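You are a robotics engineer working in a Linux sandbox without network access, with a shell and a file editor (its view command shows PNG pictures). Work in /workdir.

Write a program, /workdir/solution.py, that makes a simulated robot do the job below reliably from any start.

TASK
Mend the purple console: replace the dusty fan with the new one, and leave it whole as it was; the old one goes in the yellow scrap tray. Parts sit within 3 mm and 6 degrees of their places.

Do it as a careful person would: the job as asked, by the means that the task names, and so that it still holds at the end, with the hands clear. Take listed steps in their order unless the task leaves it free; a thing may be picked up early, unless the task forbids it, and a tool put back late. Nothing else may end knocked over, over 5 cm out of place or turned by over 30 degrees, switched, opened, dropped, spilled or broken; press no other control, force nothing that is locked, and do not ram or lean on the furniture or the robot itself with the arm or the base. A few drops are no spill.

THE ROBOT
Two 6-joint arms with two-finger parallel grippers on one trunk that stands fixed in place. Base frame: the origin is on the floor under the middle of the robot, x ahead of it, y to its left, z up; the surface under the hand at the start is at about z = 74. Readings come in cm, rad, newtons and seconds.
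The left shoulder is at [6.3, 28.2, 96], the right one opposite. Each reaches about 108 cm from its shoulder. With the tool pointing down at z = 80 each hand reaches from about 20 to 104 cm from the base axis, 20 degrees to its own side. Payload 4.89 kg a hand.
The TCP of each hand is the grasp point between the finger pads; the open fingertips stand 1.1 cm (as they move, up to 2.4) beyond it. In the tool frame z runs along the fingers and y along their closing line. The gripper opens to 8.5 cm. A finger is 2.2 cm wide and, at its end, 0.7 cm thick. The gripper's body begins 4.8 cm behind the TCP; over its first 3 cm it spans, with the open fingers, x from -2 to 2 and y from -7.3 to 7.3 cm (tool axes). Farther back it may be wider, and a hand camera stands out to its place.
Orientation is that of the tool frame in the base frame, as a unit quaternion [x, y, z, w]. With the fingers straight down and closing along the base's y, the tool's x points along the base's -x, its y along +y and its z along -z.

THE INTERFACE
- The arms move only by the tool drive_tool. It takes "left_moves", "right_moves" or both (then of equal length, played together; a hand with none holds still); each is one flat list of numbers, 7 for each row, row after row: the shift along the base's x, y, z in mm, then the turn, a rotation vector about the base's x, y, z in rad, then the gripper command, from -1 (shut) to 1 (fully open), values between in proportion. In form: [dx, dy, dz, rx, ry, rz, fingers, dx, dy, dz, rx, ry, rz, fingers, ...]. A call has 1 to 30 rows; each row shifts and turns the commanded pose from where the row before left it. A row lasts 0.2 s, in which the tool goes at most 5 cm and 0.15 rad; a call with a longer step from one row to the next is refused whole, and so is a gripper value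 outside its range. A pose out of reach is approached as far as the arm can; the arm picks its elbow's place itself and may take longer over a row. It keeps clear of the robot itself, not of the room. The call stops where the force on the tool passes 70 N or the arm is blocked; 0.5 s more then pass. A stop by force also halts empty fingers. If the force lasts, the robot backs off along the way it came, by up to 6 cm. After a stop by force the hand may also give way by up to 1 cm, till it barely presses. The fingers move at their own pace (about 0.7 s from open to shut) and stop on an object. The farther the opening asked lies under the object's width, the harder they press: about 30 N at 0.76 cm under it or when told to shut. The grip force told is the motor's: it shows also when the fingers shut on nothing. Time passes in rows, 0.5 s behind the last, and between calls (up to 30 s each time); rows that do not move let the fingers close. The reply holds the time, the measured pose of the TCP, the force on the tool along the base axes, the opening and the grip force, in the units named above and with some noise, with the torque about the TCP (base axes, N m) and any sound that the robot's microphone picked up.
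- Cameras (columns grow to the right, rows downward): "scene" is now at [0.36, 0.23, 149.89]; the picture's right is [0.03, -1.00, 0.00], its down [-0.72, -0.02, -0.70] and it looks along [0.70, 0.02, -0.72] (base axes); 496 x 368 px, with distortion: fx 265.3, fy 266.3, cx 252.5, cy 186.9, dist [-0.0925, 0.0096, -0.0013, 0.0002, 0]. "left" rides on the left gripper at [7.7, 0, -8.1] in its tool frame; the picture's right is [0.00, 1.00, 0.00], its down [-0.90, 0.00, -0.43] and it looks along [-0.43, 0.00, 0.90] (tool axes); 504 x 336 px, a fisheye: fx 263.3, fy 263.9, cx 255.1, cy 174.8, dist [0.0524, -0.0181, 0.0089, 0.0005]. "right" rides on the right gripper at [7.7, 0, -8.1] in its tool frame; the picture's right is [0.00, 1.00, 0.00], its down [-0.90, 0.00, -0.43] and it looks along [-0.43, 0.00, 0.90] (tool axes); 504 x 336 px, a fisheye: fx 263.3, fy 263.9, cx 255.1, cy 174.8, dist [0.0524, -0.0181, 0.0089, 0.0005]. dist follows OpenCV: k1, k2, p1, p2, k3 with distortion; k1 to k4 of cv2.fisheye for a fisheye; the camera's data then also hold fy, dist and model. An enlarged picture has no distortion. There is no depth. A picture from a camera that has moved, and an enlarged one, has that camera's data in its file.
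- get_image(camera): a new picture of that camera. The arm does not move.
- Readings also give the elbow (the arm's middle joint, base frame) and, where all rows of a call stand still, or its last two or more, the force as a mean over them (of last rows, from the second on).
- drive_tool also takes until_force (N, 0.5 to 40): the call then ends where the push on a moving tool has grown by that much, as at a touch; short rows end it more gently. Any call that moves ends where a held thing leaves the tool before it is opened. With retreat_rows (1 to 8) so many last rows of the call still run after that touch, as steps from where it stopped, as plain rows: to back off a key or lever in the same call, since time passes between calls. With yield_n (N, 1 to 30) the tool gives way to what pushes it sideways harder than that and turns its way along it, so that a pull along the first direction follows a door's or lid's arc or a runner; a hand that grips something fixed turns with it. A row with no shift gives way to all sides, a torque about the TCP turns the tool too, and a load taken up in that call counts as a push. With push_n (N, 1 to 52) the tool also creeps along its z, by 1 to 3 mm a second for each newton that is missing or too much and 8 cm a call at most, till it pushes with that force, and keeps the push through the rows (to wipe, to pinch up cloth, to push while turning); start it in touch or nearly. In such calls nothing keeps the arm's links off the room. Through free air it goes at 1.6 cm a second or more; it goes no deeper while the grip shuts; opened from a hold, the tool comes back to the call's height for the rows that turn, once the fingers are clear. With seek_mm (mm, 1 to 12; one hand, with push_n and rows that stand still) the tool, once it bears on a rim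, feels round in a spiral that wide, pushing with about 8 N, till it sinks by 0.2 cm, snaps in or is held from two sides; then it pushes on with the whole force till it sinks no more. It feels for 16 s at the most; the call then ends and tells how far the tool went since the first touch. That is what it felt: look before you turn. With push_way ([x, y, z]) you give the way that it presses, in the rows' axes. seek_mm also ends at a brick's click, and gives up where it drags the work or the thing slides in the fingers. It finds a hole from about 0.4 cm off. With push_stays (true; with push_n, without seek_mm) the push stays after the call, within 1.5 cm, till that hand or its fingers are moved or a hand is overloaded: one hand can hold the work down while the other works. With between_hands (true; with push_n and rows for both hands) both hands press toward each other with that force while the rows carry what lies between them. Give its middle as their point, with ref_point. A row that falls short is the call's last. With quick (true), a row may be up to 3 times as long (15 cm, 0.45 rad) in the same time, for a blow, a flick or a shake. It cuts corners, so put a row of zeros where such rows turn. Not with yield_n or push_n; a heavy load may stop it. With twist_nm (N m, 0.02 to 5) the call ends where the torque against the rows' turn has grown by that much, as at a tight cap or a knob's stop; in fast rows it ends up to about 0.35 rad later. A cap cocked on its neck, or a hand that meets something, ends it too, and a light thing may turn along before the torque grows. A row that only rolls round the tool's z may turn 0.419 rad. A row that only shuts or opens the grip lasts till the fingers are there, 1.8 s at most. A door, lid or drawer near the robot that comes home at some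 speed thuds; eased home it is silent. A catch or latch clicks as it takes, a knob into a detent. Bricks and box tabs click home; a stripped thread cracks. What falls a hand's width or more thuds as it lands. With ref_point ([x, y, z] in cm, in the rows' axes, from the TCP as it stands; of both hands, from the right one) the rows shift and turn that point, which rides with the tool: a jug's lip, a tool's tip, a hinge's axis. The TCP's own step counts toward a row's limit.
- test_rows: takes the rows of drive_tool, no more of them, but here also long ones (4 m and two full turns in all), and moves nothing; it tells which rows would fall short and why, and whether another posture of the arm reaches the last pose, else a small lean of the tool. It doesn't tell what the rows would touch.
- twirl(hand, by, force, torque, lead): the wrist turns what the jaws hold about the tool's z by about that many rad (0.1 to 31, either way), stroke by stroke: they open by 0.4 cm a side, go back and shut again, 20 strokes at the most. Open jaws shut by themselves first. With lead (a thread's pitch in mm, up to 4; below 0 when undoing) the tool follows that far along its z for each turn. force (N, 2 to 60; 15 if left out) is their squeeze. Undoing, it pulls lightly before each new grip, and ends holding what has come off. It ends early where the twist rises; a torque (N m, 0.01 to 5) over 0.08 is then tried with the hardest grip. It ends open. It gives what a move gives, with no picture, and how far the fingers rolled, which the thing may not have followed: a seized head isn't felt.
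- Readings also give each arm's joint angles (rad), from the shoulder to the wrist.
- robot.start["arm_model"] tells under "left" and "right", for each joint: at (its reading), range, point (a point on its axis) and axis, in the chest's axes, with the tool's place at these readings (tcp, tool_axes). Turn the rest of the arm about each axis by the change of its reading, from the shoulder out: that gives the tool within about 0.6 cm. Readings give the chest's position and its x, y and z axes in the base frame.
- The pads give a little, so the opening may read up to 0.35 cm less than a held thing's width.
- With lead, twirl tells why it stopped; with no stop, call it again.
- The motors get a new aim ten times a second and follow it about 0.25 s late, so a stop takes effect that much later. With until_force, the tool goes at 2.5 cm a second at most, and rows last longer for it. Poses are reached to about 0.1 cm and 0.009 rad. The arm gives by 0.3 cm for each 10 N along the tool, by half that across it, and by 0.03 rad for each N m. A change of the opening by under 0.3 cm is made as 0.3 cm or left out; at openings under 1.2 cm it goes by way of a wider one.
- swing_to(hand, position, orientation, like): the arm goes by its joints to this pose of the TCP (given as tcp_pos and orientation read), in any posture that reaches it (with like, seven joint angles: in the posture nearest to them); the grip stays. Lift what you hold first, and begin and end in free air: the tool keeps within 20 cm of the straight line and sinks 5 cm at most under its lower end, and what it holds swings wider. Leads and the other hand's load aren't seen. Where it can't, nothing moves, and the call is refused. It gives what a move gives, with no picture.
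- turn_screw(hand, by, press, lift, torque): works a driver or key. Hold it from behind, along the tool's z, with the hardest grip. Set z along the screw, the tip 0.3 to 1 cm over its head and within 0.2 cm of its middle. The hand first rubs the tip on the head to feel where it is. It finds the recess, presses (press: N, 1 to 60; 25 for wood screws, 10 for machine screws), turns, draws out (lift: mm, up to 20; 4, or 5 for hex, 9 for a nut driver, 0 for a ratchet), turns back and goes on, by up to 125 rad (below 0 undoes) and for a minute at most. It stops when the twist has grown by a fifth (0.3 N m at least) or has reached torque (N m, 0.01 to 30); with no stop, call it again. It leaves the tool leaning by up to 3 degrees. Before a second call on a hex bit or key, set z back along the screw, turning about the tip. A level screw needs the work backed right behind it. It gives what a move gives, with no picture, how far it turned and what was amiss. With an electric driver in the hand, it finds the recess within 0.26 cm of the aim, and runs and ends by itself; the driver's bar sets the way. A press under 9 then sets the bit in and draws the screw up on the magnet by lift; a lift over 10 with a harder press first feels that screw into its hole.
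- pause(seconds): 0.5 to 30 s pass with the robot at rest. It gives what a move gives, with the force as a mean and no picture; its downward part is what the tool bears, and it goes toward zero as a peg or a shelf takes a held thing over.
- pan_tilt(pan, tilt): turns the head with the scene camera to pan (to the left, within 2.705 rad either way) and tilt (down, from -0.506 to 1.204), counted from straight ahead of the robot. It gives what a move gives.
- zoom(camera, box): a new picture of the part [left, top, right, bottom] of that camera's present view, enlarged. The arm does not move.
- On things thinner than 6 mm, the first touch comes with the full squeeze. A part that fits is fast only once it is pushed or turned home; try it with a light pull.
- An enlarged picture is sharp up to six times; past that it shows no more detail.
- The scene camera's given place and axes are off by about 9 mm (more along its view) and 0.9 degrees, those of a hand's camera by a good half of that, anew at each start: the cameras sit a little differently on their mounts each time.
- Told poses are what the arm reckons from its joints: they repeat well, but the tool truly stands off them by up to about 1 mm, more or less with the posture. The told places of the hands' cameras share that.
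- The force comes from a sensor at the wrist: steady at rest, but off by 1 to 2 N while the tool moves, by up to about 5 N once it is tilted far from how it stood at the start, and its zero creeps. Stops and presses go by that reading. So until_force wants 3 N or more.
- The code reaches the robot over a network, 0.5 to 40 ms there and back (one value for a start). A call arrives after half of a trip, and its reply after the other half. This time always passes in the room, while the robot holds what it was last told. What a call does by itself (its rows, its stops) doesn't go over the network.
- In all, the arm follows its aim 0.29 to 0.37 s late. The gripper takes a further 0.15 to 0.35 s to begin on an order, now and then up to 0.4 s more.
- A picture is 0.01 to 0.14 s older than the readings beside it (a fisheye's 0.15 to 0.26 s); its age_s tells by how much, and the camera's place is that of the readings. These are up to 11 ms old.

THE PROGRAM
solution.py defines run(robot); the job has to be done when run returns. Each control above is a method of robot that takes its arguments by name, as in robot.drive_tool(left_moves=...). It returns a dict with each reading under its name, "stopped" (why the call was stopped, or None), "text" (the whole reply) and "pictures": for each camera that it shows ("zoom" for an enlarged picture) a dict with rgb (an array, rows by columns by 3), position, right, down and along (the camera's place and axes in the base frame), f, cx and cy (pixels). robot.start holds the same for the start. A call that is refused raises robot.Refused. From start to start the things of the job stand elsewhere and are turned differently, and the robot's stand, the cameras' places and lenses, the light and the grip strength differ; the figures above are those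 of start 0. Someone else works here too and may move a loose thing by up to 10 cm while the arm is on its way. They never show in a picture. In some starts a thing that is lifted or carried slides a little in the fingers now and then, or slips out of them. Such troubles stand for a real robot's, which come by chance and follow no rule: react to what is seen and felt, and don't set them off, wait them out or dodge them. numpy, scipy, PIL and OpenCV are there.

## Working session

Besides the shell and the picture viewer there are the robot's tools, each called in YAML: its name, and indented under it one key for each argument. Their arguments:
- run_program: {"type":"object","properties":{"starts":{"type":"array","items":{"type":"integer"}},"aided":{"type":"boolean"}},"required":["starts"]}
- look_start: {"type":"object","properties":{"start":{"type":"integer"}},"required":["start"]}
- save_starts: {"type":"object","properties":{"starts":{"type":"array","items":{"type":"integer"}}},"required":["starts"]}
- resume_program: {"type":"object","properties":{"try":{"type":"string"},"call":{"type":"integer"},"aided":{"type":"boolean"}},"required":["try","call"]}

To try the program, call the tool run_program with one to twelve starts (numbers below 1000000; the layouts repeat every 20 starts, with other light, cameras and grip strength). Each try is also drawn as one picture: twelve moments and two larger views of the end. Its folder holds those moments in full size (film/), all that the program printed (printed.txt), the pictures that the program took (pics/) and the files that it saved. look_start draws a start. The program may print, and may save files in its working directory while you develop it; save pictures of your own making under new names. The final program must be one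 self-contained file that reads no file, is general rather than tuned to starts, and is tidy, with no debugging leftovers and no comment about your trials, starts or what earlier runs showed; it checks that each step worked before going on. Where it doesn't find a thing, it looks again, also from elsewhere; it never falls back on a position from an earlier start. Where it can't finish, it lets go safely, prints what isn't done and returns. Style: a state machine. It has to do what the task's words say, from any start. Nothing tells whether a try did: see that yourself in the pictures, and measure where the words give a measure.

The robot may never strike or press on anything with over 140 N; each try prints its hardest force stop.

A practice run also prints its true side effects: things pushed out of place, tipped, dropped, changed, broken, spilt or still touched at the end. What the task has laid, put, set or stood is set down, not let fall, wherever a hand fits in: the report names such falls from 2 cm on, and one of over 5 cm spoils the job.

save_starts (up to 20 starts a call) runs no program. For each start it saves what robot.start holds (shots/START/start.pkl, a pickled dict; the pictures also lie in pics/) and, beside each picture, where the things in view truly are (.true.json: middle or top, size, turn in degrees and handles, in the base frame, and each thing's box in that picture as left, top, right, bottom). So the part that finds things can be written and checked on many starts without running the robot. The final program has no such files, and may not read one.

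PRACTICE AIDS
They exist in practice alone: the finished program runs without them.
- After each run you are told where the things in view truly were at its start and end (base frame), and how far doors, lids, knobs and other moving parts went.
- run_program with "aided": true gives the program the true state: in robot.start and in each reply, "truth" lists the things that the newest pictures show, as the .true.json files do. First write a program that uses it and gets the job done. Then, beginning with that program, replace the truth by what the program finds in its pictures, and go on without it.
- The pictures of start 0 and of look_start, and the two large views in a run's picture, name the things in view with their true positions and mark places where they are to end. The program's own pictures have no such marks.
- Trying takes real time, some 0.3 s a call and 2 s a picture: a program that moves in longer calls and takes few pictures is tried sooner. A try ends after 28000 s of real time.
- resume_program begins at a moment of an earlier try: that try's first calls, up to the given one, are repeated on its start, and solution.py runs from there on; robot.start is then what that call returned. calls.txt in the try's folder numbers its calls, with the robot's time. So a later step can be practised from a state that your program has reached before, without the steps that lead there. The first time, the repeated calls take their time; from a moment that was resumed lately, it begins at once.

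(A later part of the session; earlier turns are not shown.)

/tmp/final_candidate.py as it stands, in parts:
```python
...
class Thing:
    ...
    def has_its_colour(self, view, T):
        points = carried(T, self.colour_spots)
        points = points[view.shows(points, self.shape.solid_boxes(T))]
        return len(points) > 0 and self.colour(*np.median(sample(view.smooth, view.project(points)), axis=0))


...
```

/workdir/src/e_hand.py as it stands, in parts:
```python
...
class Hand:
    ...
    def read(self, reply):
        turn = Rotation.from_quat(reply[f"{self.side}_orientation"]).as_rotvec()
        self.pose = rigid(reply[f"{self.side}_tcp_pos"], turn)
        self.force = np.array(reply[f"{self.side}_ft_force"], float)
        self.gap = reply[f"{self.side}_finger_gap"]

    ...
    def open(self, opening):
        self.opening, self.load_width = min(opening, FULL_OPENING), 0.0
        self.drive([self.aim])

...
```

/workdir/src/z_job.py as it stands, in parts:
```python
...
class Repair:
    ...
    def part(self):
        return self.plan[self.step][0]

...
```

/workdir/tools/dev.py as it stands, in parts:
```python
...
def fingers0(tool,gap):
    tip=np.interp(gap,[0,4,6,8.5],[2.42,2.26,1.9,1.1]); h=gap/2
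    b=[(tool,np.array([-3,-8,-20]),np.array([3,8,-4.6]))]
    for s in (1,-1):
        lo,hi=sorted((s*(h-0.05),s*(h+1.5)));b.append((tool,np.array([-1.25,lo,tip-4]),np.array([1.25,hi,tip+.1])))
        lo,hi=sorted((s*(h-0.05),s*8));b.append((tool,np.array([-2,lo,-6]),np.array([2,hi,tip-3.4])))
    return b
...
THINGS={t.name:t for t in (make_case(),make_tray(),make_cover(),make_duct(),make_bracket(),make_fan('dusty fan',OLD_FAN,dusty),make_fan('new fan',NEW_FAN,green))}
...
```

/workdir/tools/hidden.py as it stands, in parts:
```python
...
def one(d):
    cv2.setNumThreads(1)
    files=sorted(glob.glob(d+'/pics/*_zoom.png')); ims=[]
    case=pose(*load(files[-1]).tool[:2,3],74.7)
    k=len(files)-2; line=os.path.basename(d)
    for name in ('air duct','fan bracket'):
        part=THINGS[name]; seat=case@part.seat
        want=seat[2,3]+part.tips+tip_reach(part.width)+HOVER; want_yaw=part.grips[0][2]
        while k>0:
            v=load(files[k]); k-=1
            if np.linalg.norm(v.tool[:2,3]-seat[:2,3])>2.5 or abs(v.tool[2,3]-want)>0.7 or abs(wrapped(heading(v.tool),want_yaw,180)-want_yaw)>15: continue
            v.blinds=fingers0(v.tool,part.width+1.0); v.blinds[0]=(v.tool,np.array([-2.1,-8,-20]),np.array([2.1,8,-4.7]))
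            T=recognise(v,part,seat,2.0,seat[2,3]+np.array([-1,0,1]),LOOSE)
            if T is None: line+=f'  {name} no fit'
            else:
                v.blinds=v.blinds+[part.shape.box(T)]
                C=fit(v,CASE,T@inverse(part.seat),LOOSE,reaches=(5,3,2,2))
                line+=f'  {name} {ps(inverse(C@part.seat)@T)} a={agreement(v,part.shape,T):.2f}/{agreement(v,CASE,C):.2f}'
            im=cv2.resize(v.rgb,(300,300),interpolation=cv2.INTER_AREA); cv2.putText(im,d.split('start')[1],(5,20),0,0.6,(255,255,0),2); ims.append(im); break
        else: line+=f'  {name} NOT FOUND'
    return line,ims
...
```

View /workdir/view/hidden.png

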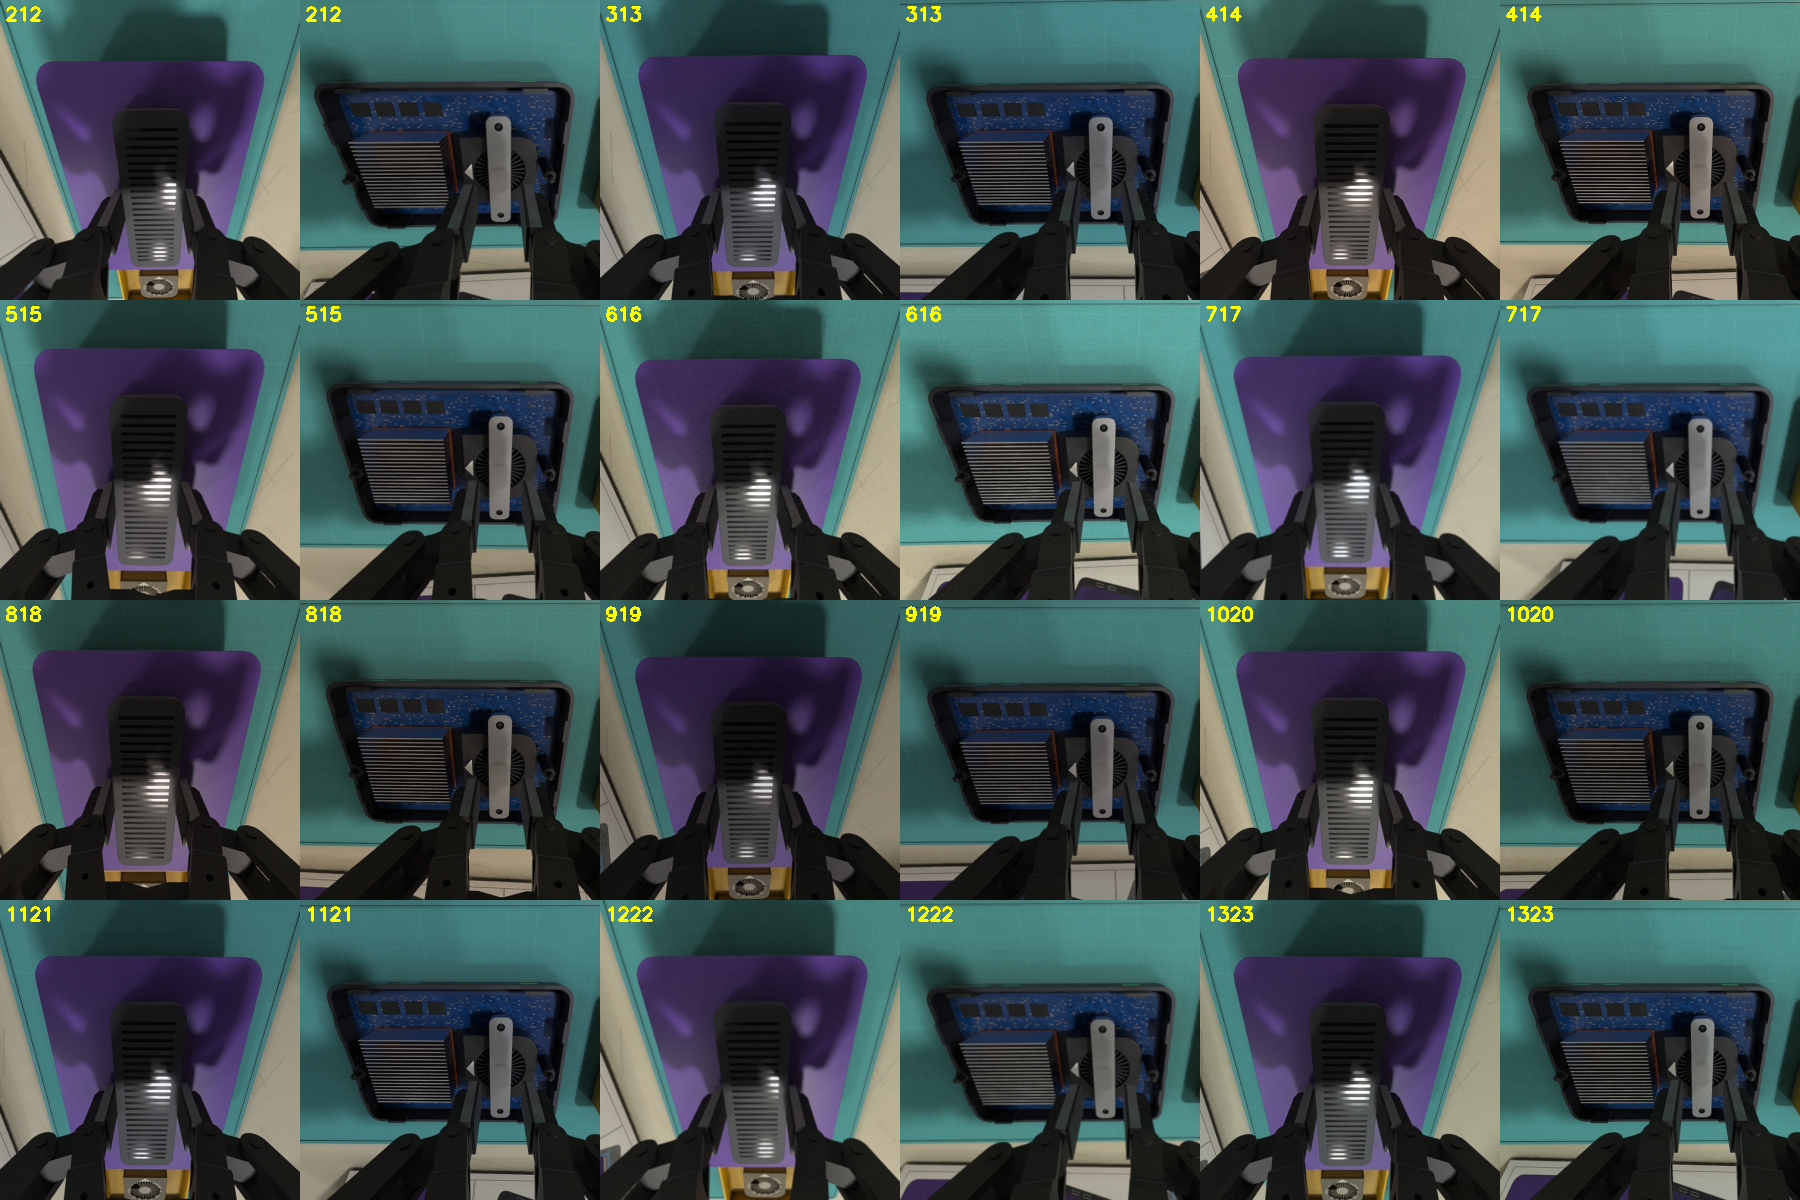

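```bash
cd /workdir && python3 - <<'EOF'
s=open('tools/hidden.py').read()
s=s.replace("""            v.blinds=fingers0(v.tool,part.width+1.0)""","""            if THINGS['cover'].has_its_colour(v,case@THINGS['cover'].seat): continue
            v.blinds=fingers0(v.tool,part.width+1.0)""")
open('tools/hidden.py','w').write(s)
EOF
python3 tools/hidden.py 029
```

```text
029_start212  air duct (0.03 -0.01 0.04 y0.1 t0.0,-0.0) a=0.91/0.84  fan bracket (-0.01 -0.00 -0.00 y-0.0 t-0.1,0.0) a=0.96/0.75
029_start313  air duct (-0.06 0.01 0.05 y-0.0 t0.0,-0.0) a=0.92/0.85  fan bracket (-0.02 -0.00 0.00 y-0.1 t0.4,0.0) a=0.96/0.82
029_start414  air duct (-0.01 0.05 0.04 y0.0 t0.0,0.0) a=0.92/0.85  fan bracket (-0.01 -0.01 -0.02 y-0.0 t0.3,-0.1) a=0.96/0.83
029_start515  air duct (0.02 -0.03 0.06 y-0.2 t0.0,-0.2) a=0.91/0.83  fan bracket (-0.03 -0.02 0.03 y0.2 t0.5,0.2) a=0.96/0.82
029_start616  air duct (0.05 0.01 0.05 y-0.1 t0.0,-0.1) a=0.91/0.80  fan bracket (-0.02 0.00 -0.01 y0.0 t0.6,-0.0) a=0.96/0.83
029_start717  air duct (0.00 -0.02 0.06 y-0.1 t0.1,-0.0) a=0.85/0.83  fan bracket (-0.05 -0.00 0.04 y0.3 t0.0,0.2) a=0.96/0.83
029_start818  air duct (0.00 0.04 0.05 y0.0 t0.0,-0.1) a=0.92/0.84  fan bracket (-0.03 -0.00 0.02 y0.0 t0.3,0.2) a=0.96/0.82
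029_start919  air duct (-0.00 0.02 0.05 y-0.1 t0.1,-0.1) a=0.91/0.84  fan bracket (-0.04 -0.00 0.02 y-0.0 t0.4,0.2) a=0.96/0.81
029_start1020  air duct (0.01 -0.01 0.05 y-0.3 t0.1,-0.0) a=0.91/0.81  fan bracket (-0.02 -0.00 0.01 y-0.0 t0.2,0.2) a=0.96/0.79
029_start1121  air duct (-0.02 0.02 0.05 y-0.1 t0.1,-0.1) a=0.92/0.86  fan bracket (-0.03 -0.01 0.01 y-0.0 t0.2,0.2) a=0.96/0.83
029_start1222  air duct (-0.04 0.02 0.05 y0.1 t0.0,-0.1) a=0.89/0.82  fan bracket (-0.03 -0.01 -0.00 y0.1 t-0.1,0.0) a=0.96/0.79
029_start1323  air duct (0.02 -0.00 0.04 y0.2 t0.1,-0.1) a=0.92/0.85  fan bracket (-0.02 -0.01 0.00 y0.0 t0.4,0.0) a=0.96/0.83
```

View /workdir/view/hidden.png

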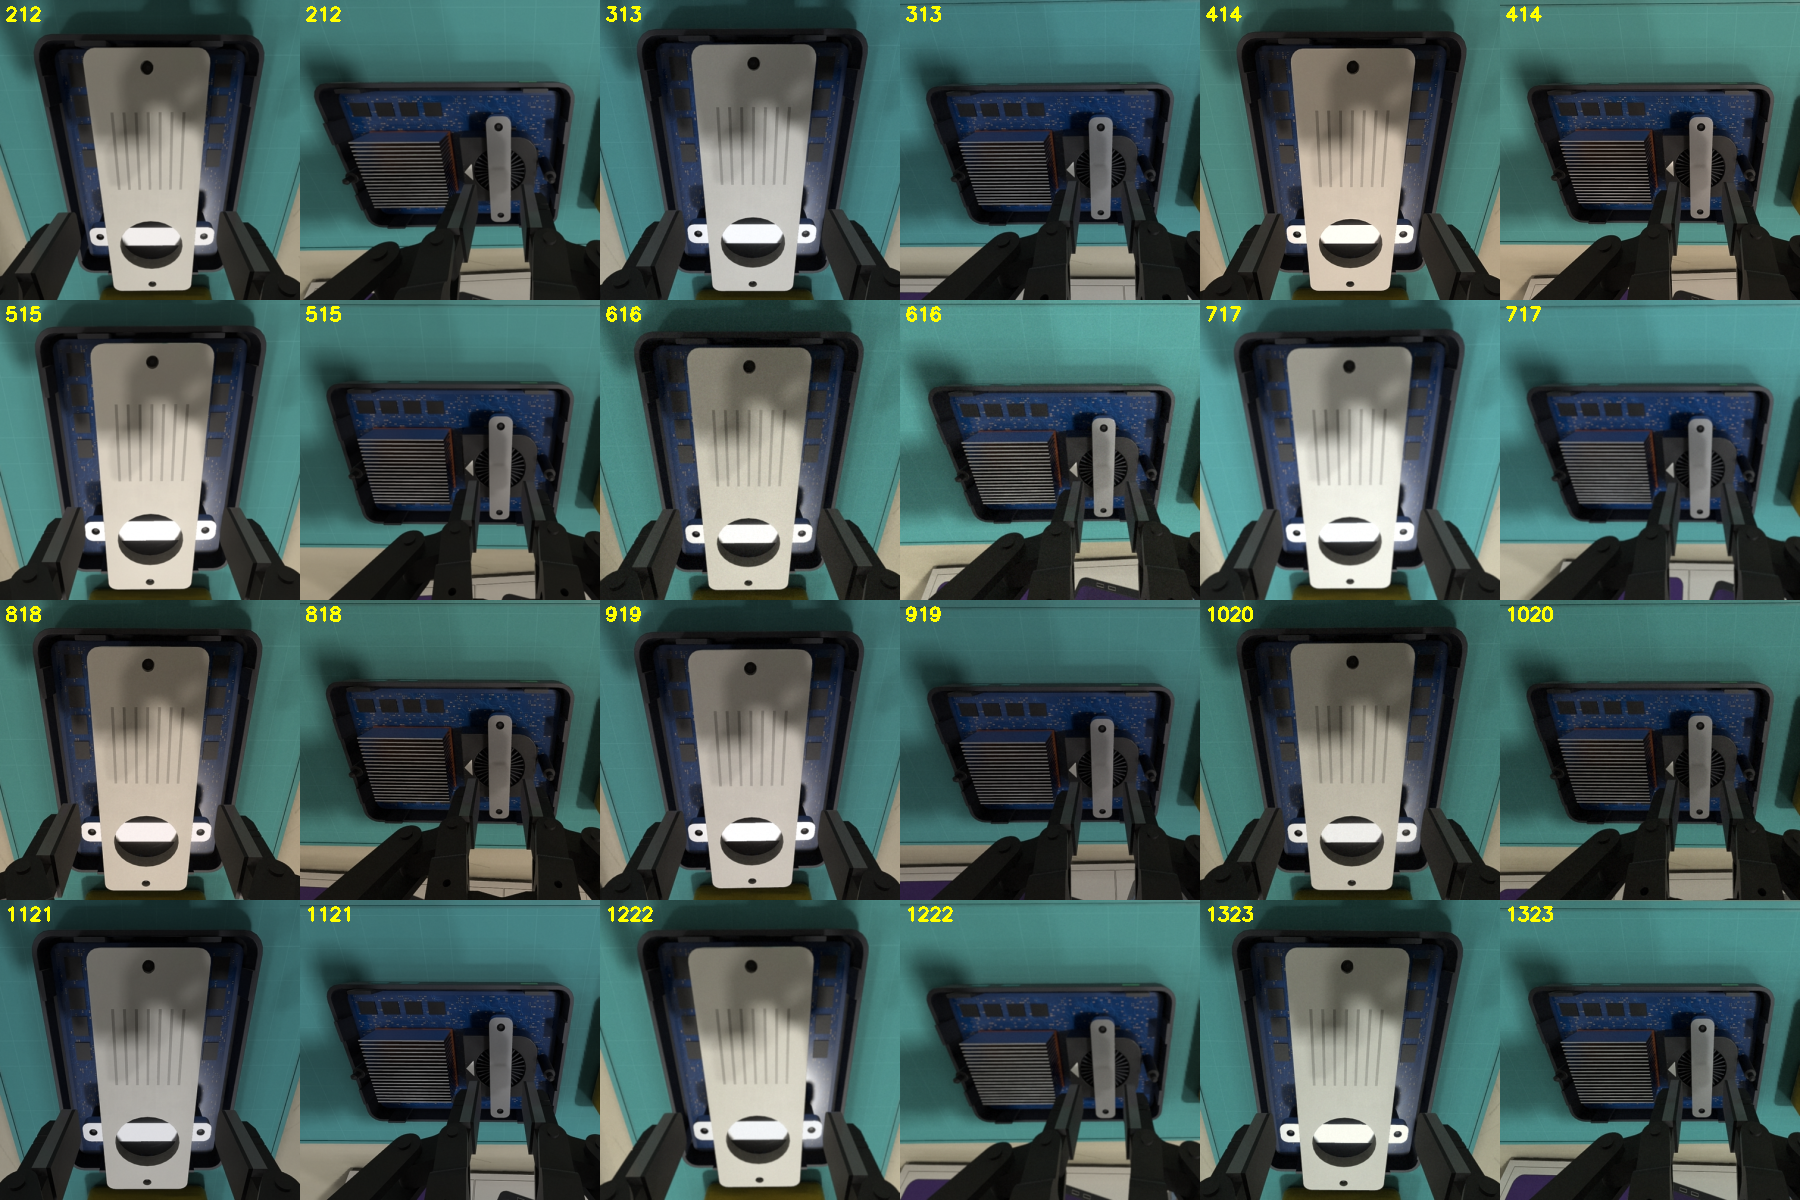

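run_program:
  starts: [2004,2105,2206,2307,2408,2509,2610,2711]
  aided: false

```text
start 2004: the program ran to its end; ended at 335 s after 252 calls; force stops 0; side effects: none; picture: runs/030_start2004/film.png
truly, at the start (base frame, cm): new fan middle [68.6, -21.7, 75.6], turned -137.0 degrees; console cover middle [74.5, -2.0, 78.5], turned -90.0 degrees; scrap top [74.5, 16.2, 75.1], turned -90.0 degrees; yellow scrap tray middle [74.5, 16.2, 76.0], turned -90.0 degrees; console case middle [74.5, -2.0, 76.6], turned -90.0 degrees; work tray middle [74.5, -2.0, 74.3], turned -90.0 degrees
truly, at the end (base frame, cm): new fan middle [74.7, 1.4, 76.2], turned -90.0 degrees; console cover middle [74.7, -2.1, 78.5], turned -90.0 degrees; dusty fan middle [74.5, 16.3, 76.0], turned -90.0 degrees; scrap top [74.5, 16.2, 75.1], turned -90.0 degrees; console case middle [74.7, -2.1, 76.6], turned -90.0 degrees; work tray middle [74.5, -2.0, 74.3], turned -90.0 degrees; yellow scrap tray middle [74.5, 16.2, 76.0], turned -90.0 degrees; console leaflet middle [101.4, -2.2, 87.3], turned -88.0 degrees
The new fan is in, the console is closed, and the dusty fan lies in the scrap tray.

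start 2105: the program ran to its end; ended at 317 s after 243 calls; force stops 0; side effects: none; picture: runs/030_start2105/film.png
truly, at the start (base frame, cm): new fan middle [59.0, -11.3, 75.6], turned 121.0 degrees; console cover middle [64.5, 3.0, 78.5], turned -90.0 degrees; scrap top [64.5, 21.2, 75.1], turned -90.0 degrees; console case middle [64.5, 3.0, 76.6], turned -90.0 degrees; yellow scrap tray middle [64.5, 21.2, 76.0], turned -90.0 degrees; work tray middle [64.5, 3.0, 74.3], turned -90.0 degrees; console leaflet middle [89.0, 8.3, 87.3], turned -93.0 degrees
truly, at the end (base frame, cm): new fan middle [64.6, 6.5, 76.2], turned -90.0 degrees; console cover middle [64.6, 3.0, 78.5], turned -90.0 degrees; dusty fan middle [64.5, 21.3, 76.0], turned -90.0 degrees; scrap top [64.5, 21.2, 75.1], turned -90.0 degrees; console case middle [64.6, 3.0, 76.6], turned -90.0 degrees; work tray middle [64.5, 3.0, 74.3], turned -90.0 degrees; yellow scrap tray middle [64.5, 21.2, 76.0], turned -90.0 degrees; console leaflet middle [89.0, 8.3, 87.3], turned -93.0 degrees
The new fan is in, the console is closed, and the dusty fan lies in the scrap tray.

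start 2206: the program ran to its end; ended at 337 s after 244 calls; force stops 0; side effects: none; picture: runs/030_start2206/film.png
truly, at the start (base frame, cm): new fan middle [62.8, -16.0, 75.6], turned 91.0 degrees; console cover middle [69.5, 3.0, 78.5], turned -90.0 degrees; scrap top [69.5, 21.2, 75.1], turned -90.0 degrees; yellow scrap tray middle [69.5, 21.2, 76.0], turned -90.0 degrees; console case middle [69.5, 3.0, 76.6], turned -90.0 degrees; work tray middle [69.5, 3.0, 74.3], turned -90.0 degrees
truly, at the end (base frame, cm): new fan middle [69.5, 6.5, 76.2], turned -90.0 degrees; console cover middle [69.5, 3.0, 78.5], turned -90.0 degrees; dusty fan middle [69.5, 21.2, 76.0], turned -90.0 degrees; scrap top [69.5, 21.2, 75.1], turned -90.0 degrees; console case middle [69.5, 3.0, 76.6], turned -90.0 degrees; work tray middle [69.5, 3.0, 74.3], turned -90.0 degrees; console leaflet middle [93.8, 0.1, 87.3], turned -89.0 degrees; yellow scrap tray middle [69.5, 21.2, 76.0], turned -90.0 degrees
The new fan is in, the console is closed, and the dusty fan lies in the scrap tray.

start 2307: the program ran to its end; ended at 325 s after 248 calls; force stops 0; side effects: none; picture: runs/030_start2307/film.png
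truly, at the start (base frame, cm): new fan middle [73.5, -19.0, 75.6], turned 160.0 degrees; console cover middle [79.5, -2.0, 78.5], turned -90.0 degrees; scrap top [79.5, 16.2, 75.1], turned -90.0 degrees; yellow scrap tray middle [79.5, 16.2, 76.0], turned -90.0 degrees; console case middle [79.5, -2.0, 76.6], turned -90.0 degrees; work tray middle [79.5, -2.0, 74.3], turned -90.0 degrees
truly, at the end (base frame, cm): new fan middle [79.8, 1.4, 76.2], turned -90.0 degrees; console cover middle [79.7, -2.1, 78.5], turned -90.0 degrees; dusty fan middle [79.6, 16.2, 76.0], turned -91.0 degrees; scrap top [79.5, 16.2, 75.1], turned -90.0 degrees; console case middle [79.7, -2.1, 76.6], turned -90.0 degrees; work tray middle [79.5, -2.0, 74.3], turned -90.0 degrees; console leaflet middle [103.7, 0.2, 87.3], turned -92.0 degrees; yellow scrap tray middle [79.5, 16.2, 76.0], turned -90.0 degrees
The new fan is in, the console is closed, and the dusty fan lies in the scrap tray.

start 2408: the program ran to its end; ended at 366 s after 260 calls; force stops 0; side effects: none; picture: runs/030_start2408/film.png
truly, at the start (base frame, cm): new fan middle [60.2, -31.8, 75.6], turned -11.0 degrees; console cover middle [64.5, -12.0, 78.5], turned -90.0 degrees; scrap top [64.5, 6.2, 75.1], turned -90.0 degrees; yellow scrap tray middle [64.5, 6.2, 76.0], turned -90.0 degrees; console leaflet middle [90.9, -16.6, 87.3], turned -89.0 degrees; console case middle [64.5, -12.0, 76.6], turned -90.0 degrees; work tray middle [64.5, -12.0, 74.3], turned -90.0 degrees
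truly, at the end (base frame, cm): new fan middle [64.7, -8.5, 76.2], turned -90.0 degrees; console cover middle [64.7, -12.0, 78.5], turned -90.0 degrees; dusty fan middle [64.5, 6.3, 76.0], turned -90.0 degrees; scrap top [64.5, 6.2, 75.1], turned -90.0 degrees; console case middle [64.7, -12.0, 76.6], turned -90.0 degrees; work tray middle [64.5, -12.0, 74.3], turned -90.0 degrees; yellow scrap tray middle [64.5, 6.2, 76.0], turned -90.0 degrees; console leaflet middle [90.9, -16.6, 87.3], turned -89.0 degrees
inspect, cover: it isn't under the hand
The new fan is in, the console is closed, and the dusty fan lies in the scrap tray.

start 2509: the program ran to its end; ended at 315 s after 242 calls; force stops 0; side effects: none; picture: runs/030_start2509/film.png
truly, at the start (base frame, cm): new fan middle [65.3, -20.6, 75.6], turned -99.0 degrees; console cover middle [69.5, -2.0, 78.5], turned -90.0 degrees; scrap top [69.5, 16.2, 75.1], turned -90.0 degrees; yellow scrap tray middle [69.5, 16.2, 76.0], turned -90.0 degrees; console case middle [69.5, -2.0, 76.6], turned -90.0 degrees; work tray middle [69.5, -2.0, 74.3], turned -90.0 degrees; console leaflet middle [96.1, -1.1, 87.3], turned -89.0 degrees
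truly, at the end (base frame, cm): new fan middle [69.7, 1.5, 76.2], turned -90.0 degrees; console cover middle [69.6, -2.1, 78.5], turned -90.0 degrees; dusty fan middle [69.4, 16.4, 76.0], turned -90.0 degrees; scrap top [69.5, 16.2, 75.1], turned -90.0 degrees; console case middle [69.6, -2.1, 76.6], turned -90.0 degrees; work tray middle [69.5, -2.0, 74.3], turned -90.0 degrees; yellow scrap tray middle [69.5, 16.2, 76.0], turned -90.0 degrees; console leaflet middle [96.1, -1.1, 87.3], turned -89.0 degrees
The new fan is in, the console is closed, and the dusty fan lies in the scrap tray.

start 2610: the program ran to its end; ended at 354 s after 250 calls; force stops 0; side effects: none; picture: runs/030_start2610/film.png
truly, at the start (base frame, cm): new fan middle [72.7, -25.6, 75.6], turned -17.0 degrees; console cover middle [79.5, -7.0, 78.5], turned -90.0 degrees; scrap top [79.5, 11.2, 75.1], turned -90.0 degrees; yellow scrap tray middle [79.5, 11.2, 76.0], turned -90.0 degrees; console case middle [79.5, -7.0, 76.6], turned -90.0 degrees
truly, at the end (base frame, cm): new fan middle [79.7, -3.3, 76.2], turned -90.0 degrees; console cover middle [79.7, -6.9, 78.5], turned -90.0 degrees; dusty fan middle [79.6, 11.4, 76.0], turned -90.0 degrees; scrap top [79.5, 11.2, 75.1], turned -90.0 degrees; console case middle [79.7, -6.9, 76.6], turned -90.0 degrees; work tray middle [79.5, -7.0, 74.3], turned -90.0 degrees; yellow scrap tray middle [79.5, 11.2, 76.0], turned -90.0 degrees; console leaflet middle [104.4, -11.7, 87.3], turned -88.0 degrees
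inspect, new fan: it isn't under the hand
The new fan is in, the console is closed, and the dusty fan lies in the scrap tray.

start 2711: the program ran to its end; ended at 323 s after 248 calls; force stops 0; side effects: none; picture: runs/030_start2711/film.png
truly, at the start (base frame, cm): new fan middle [60.6, -31.4, 75.6], turned 72.0 degrees; console cover middle [69.5, -12.0, 78.5], turned -90.0 degrees; scrap top [69.5, 6.2, 75.1], turned -90.0 degrees; yellow scrap tray middle [69.5, 6.2, 76.0], turned -90.0 degrees; console case middle [69.5, -12.0, 76.6], turned -90.0 degrees; work tray middle [69.5, -12.0, 74.3], turned -90.0 degrees
truly, at the end (base frame, cm): new fan middle [69.6, -8.4, 76.2], turned -90.0 degrees; console cover middle [69.6, -12.0, 78.5], turned -90.0 degrees; dusty fan middle [69.5, 6.3, 76.0], turned -90.0 degrees; scrap top [69.5, 6.2, 75.1], turned -90.0 degrees; console case middle [69.6, -12.0, 76.6], turned -90.0 degrees; work tray middle [69.5, -12.0, 74.3], turned -90.0 degrees; yellow scrap tray middle [69.5, 6.2, 76.0], turned -90.0 degrees; console leaflet middle [96.1, -6.6, 87.3], turned -88.0 degrees
The new fan is in, the console is closed, and the dusty fan lies in the scrap tray.
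```

```bash
cd /workdir && python3 tools/hidden.py 030; md5sum solution.py runs/030_start2711/solution.py; grep -c "between the fingers" runs/029*/printed.txt runs/030*/printed.txt | grep -v ':0'; grep -c "under the hand" runs/029*/printed.txt runs/030*/printed.txt | grep -v ':0'
```

```text
030_start2004  air duct (-0.01 0.03 0.04 y-0.2 t0.0,-0.1) a=0.91/0.84  fan bracket (-0.02 -0.01 0.02 y0.2 t0.2,0.3) a=0.96/0.80
030_start2105  air duct (-0.00 0.02 0.04 y-0.1 t0.0,0.0) a=0.91/0.85  fan bracket (-0.01 -0.01 -0.01 y0.2 t0.2,-0.0) a=0.96/0.83
030_start2206  air duct (0.00 0.02 0.05 y0.3 t0.1,0.0) a=0.89/0.76  fan bracket (-0.03 -0.00 0.03 y-0.0 t0.2,0.1) a=0.96/0.72
030_start2307  air duct (-0.03 -0.01 0.04 y-0.2 t0.0,-0.0) a=0.93/0.84  fan bracket (-0.04 -0.02 0.05 y0.0 t0.2,0.4) a=0.96/0.82
030_start2408  air duct (0.01 0.04 0.04 y0.2 t-0.0,-0.0) a=0.91/0.86  fan bracket (-0.02 -0.00 -0.01 y0.0 t0.1,0.1) a=0.96/0.82
030_start2509  air duct (0.01 0.04 0.05 y-0.1 t0.0,-0.1) a=0.92/0.79  fan bracket (-0.03 -0.00 0.02 y-0.0 t0.0,0.1) a=0.96/0.80
030_start2610  air duct no fit  fan bracket (-0.05 0.00 0.05 y0.1 t0.3,0.3) a=0.96/0.85
030_start2711  air duct (0.01 0.00 0.05 y0.0 t0.1,-0.1) a=0.90/0.84  fan bracket (-0.03 0.01 0.01 y-0.1 t0.2,0.1) a=0.96/0.83
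2b0943220478ca4dbfc2e7d38557e327  solution.py
2b0943220478ca4dbfc2e7d38557e327  runs/030_start2711/solution.py
runs/029_start1020/printed.txt:1
runs/029_start1222/printed.txt:1
runs/029_start1323/printed.txt:1
runs/029_start414/printed.txt:1
runs/029_start818/printed.txt:1
runs/029_start1020/printed.txt:1
runs/029_start1222/printed.txt:1
runs/030_start2408/printed.txt:1
runs/030_start2610/printed.txt:1
```

View /workdir/view/hidden.png

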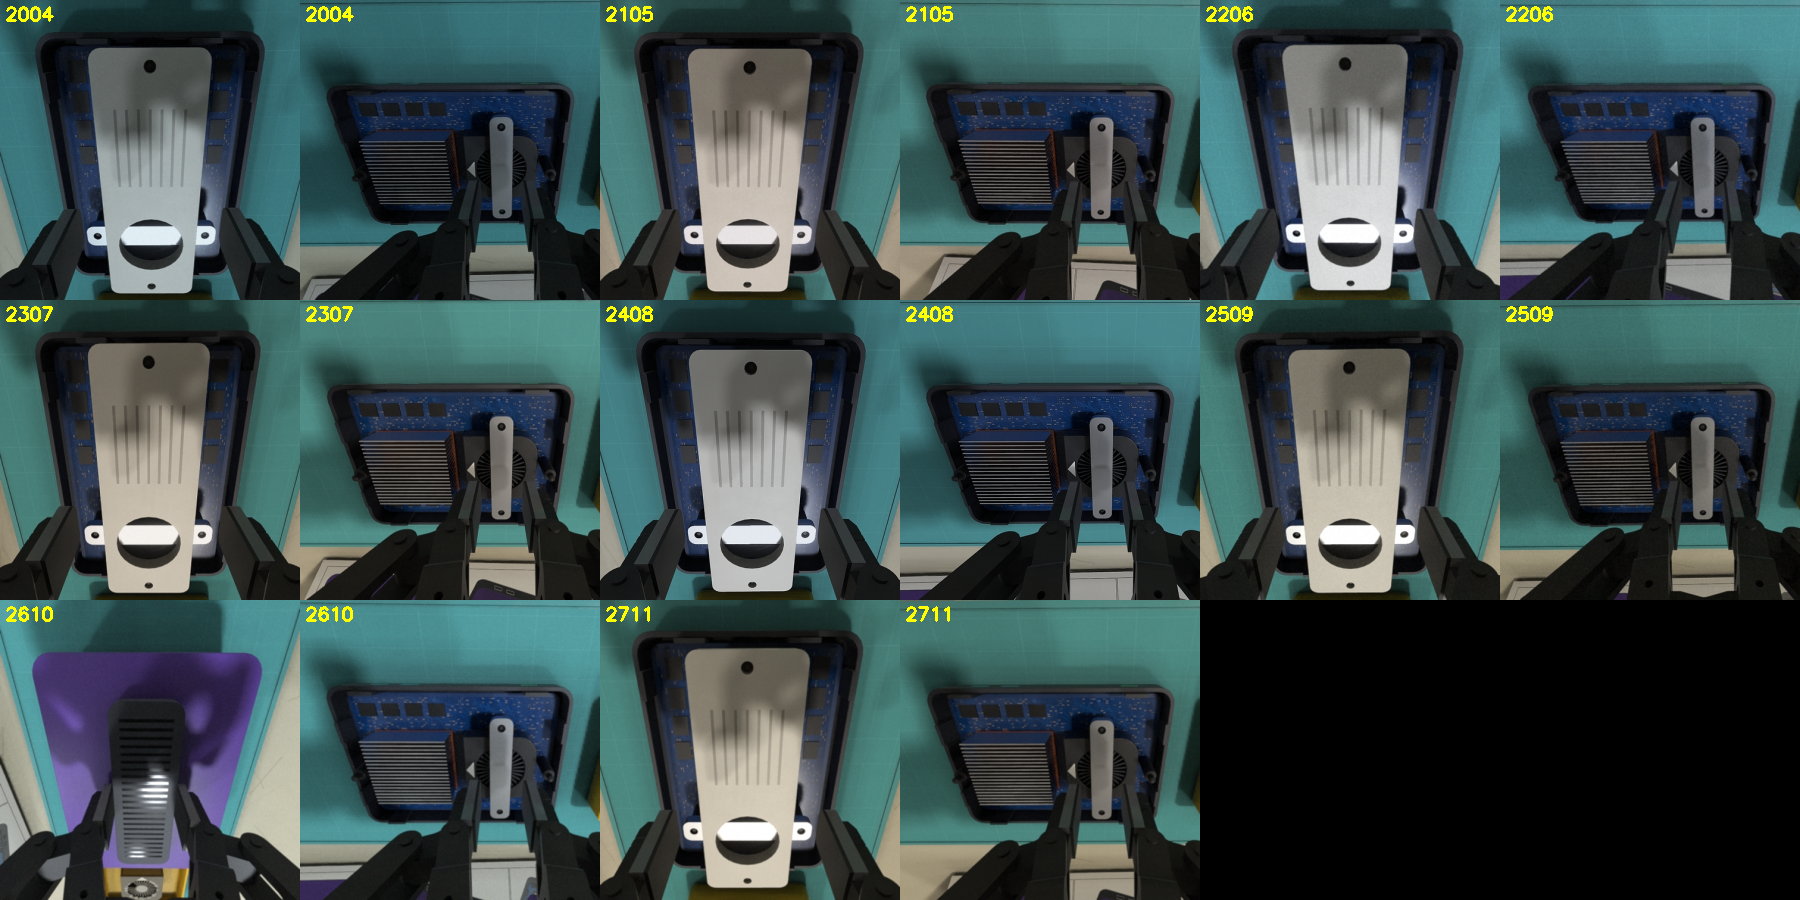

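View /workdir/runs/030_start2610/film.png

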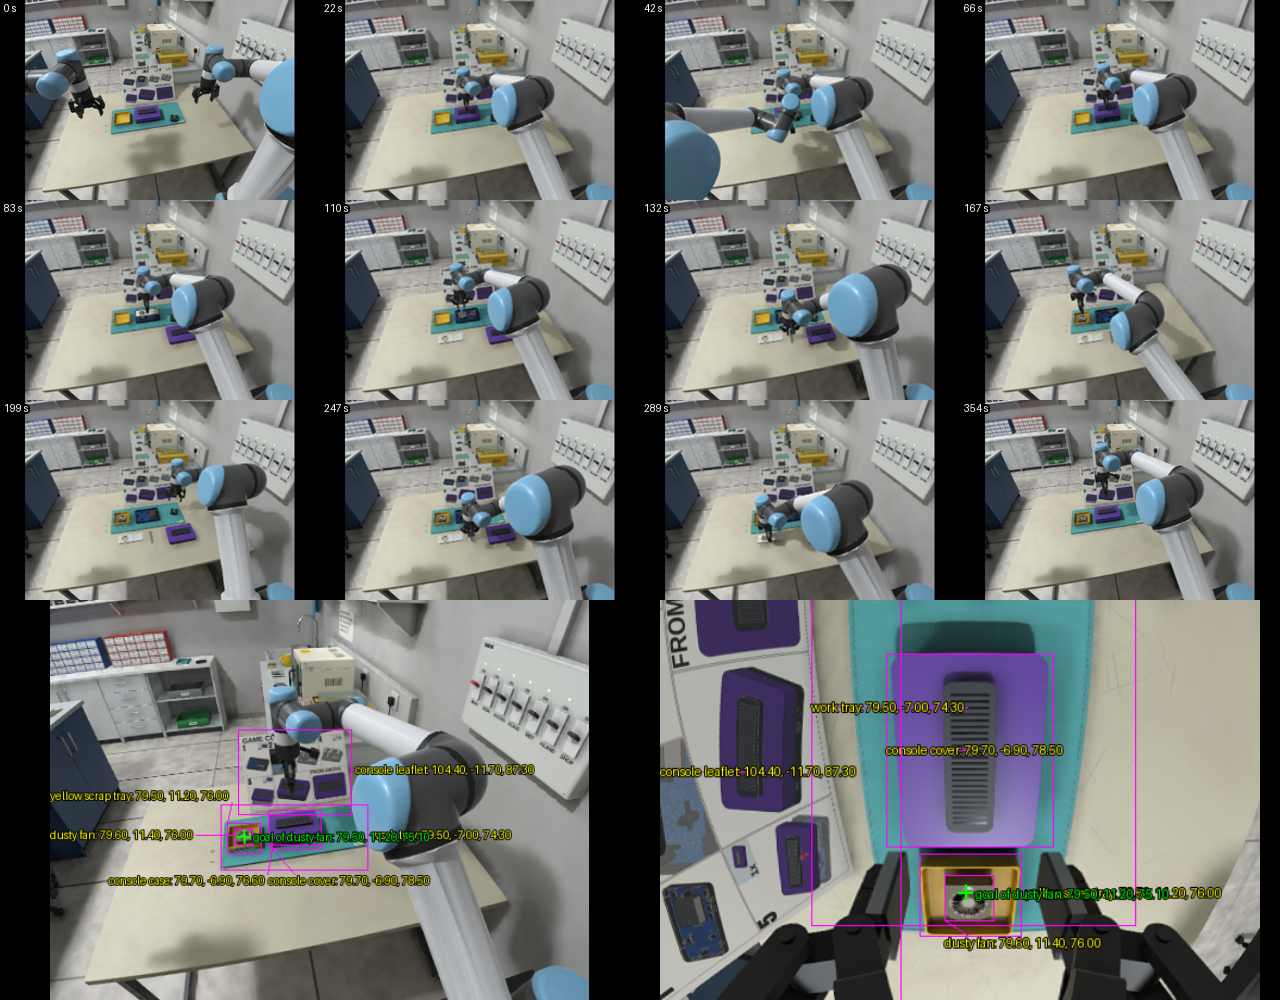

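```bash
cd /workdir && sed -i "s/            if THINGS\['cover'\].has_its_colour(v,case@THINGS\['cover'\].seat): continue/            if purple(*np.asarray(v.rgb,float).transpose(2,0,1)).mean()>0.12: continue/" tools/hidden.py && python3 tools/hidden.py 030_start2610; md5sum solution.py
```

```text
030_start2610  air duct (0.00 0.02 0.06 y-0.4 t0.1,0.1) a=0.90/0.82  fan bracket (-0.05 0.00 0.05 y0.1 t0.3,0.3) a=0.96/0.85
2b0943220478ca4dbfc2e7d38557e327  solution.py
```

View /workdir/view/hidden.png

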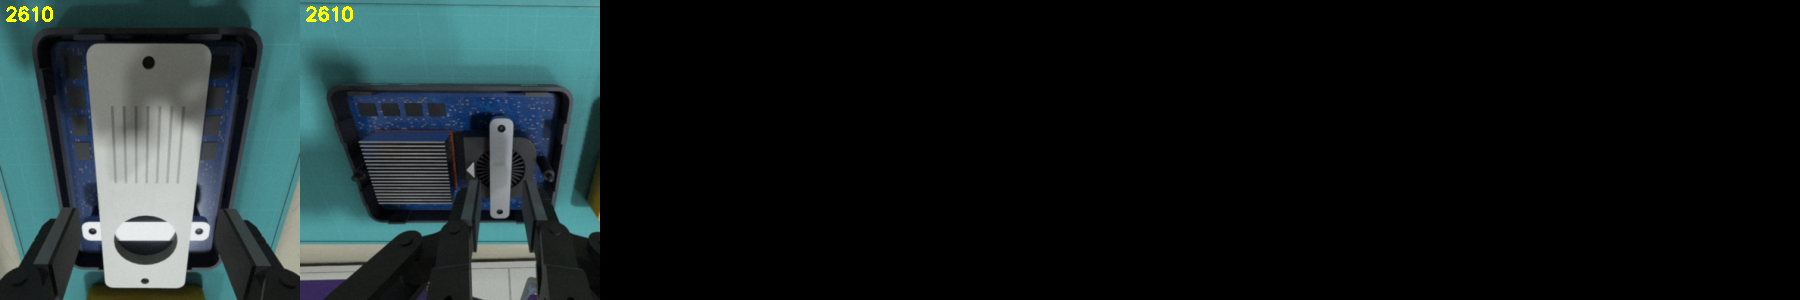

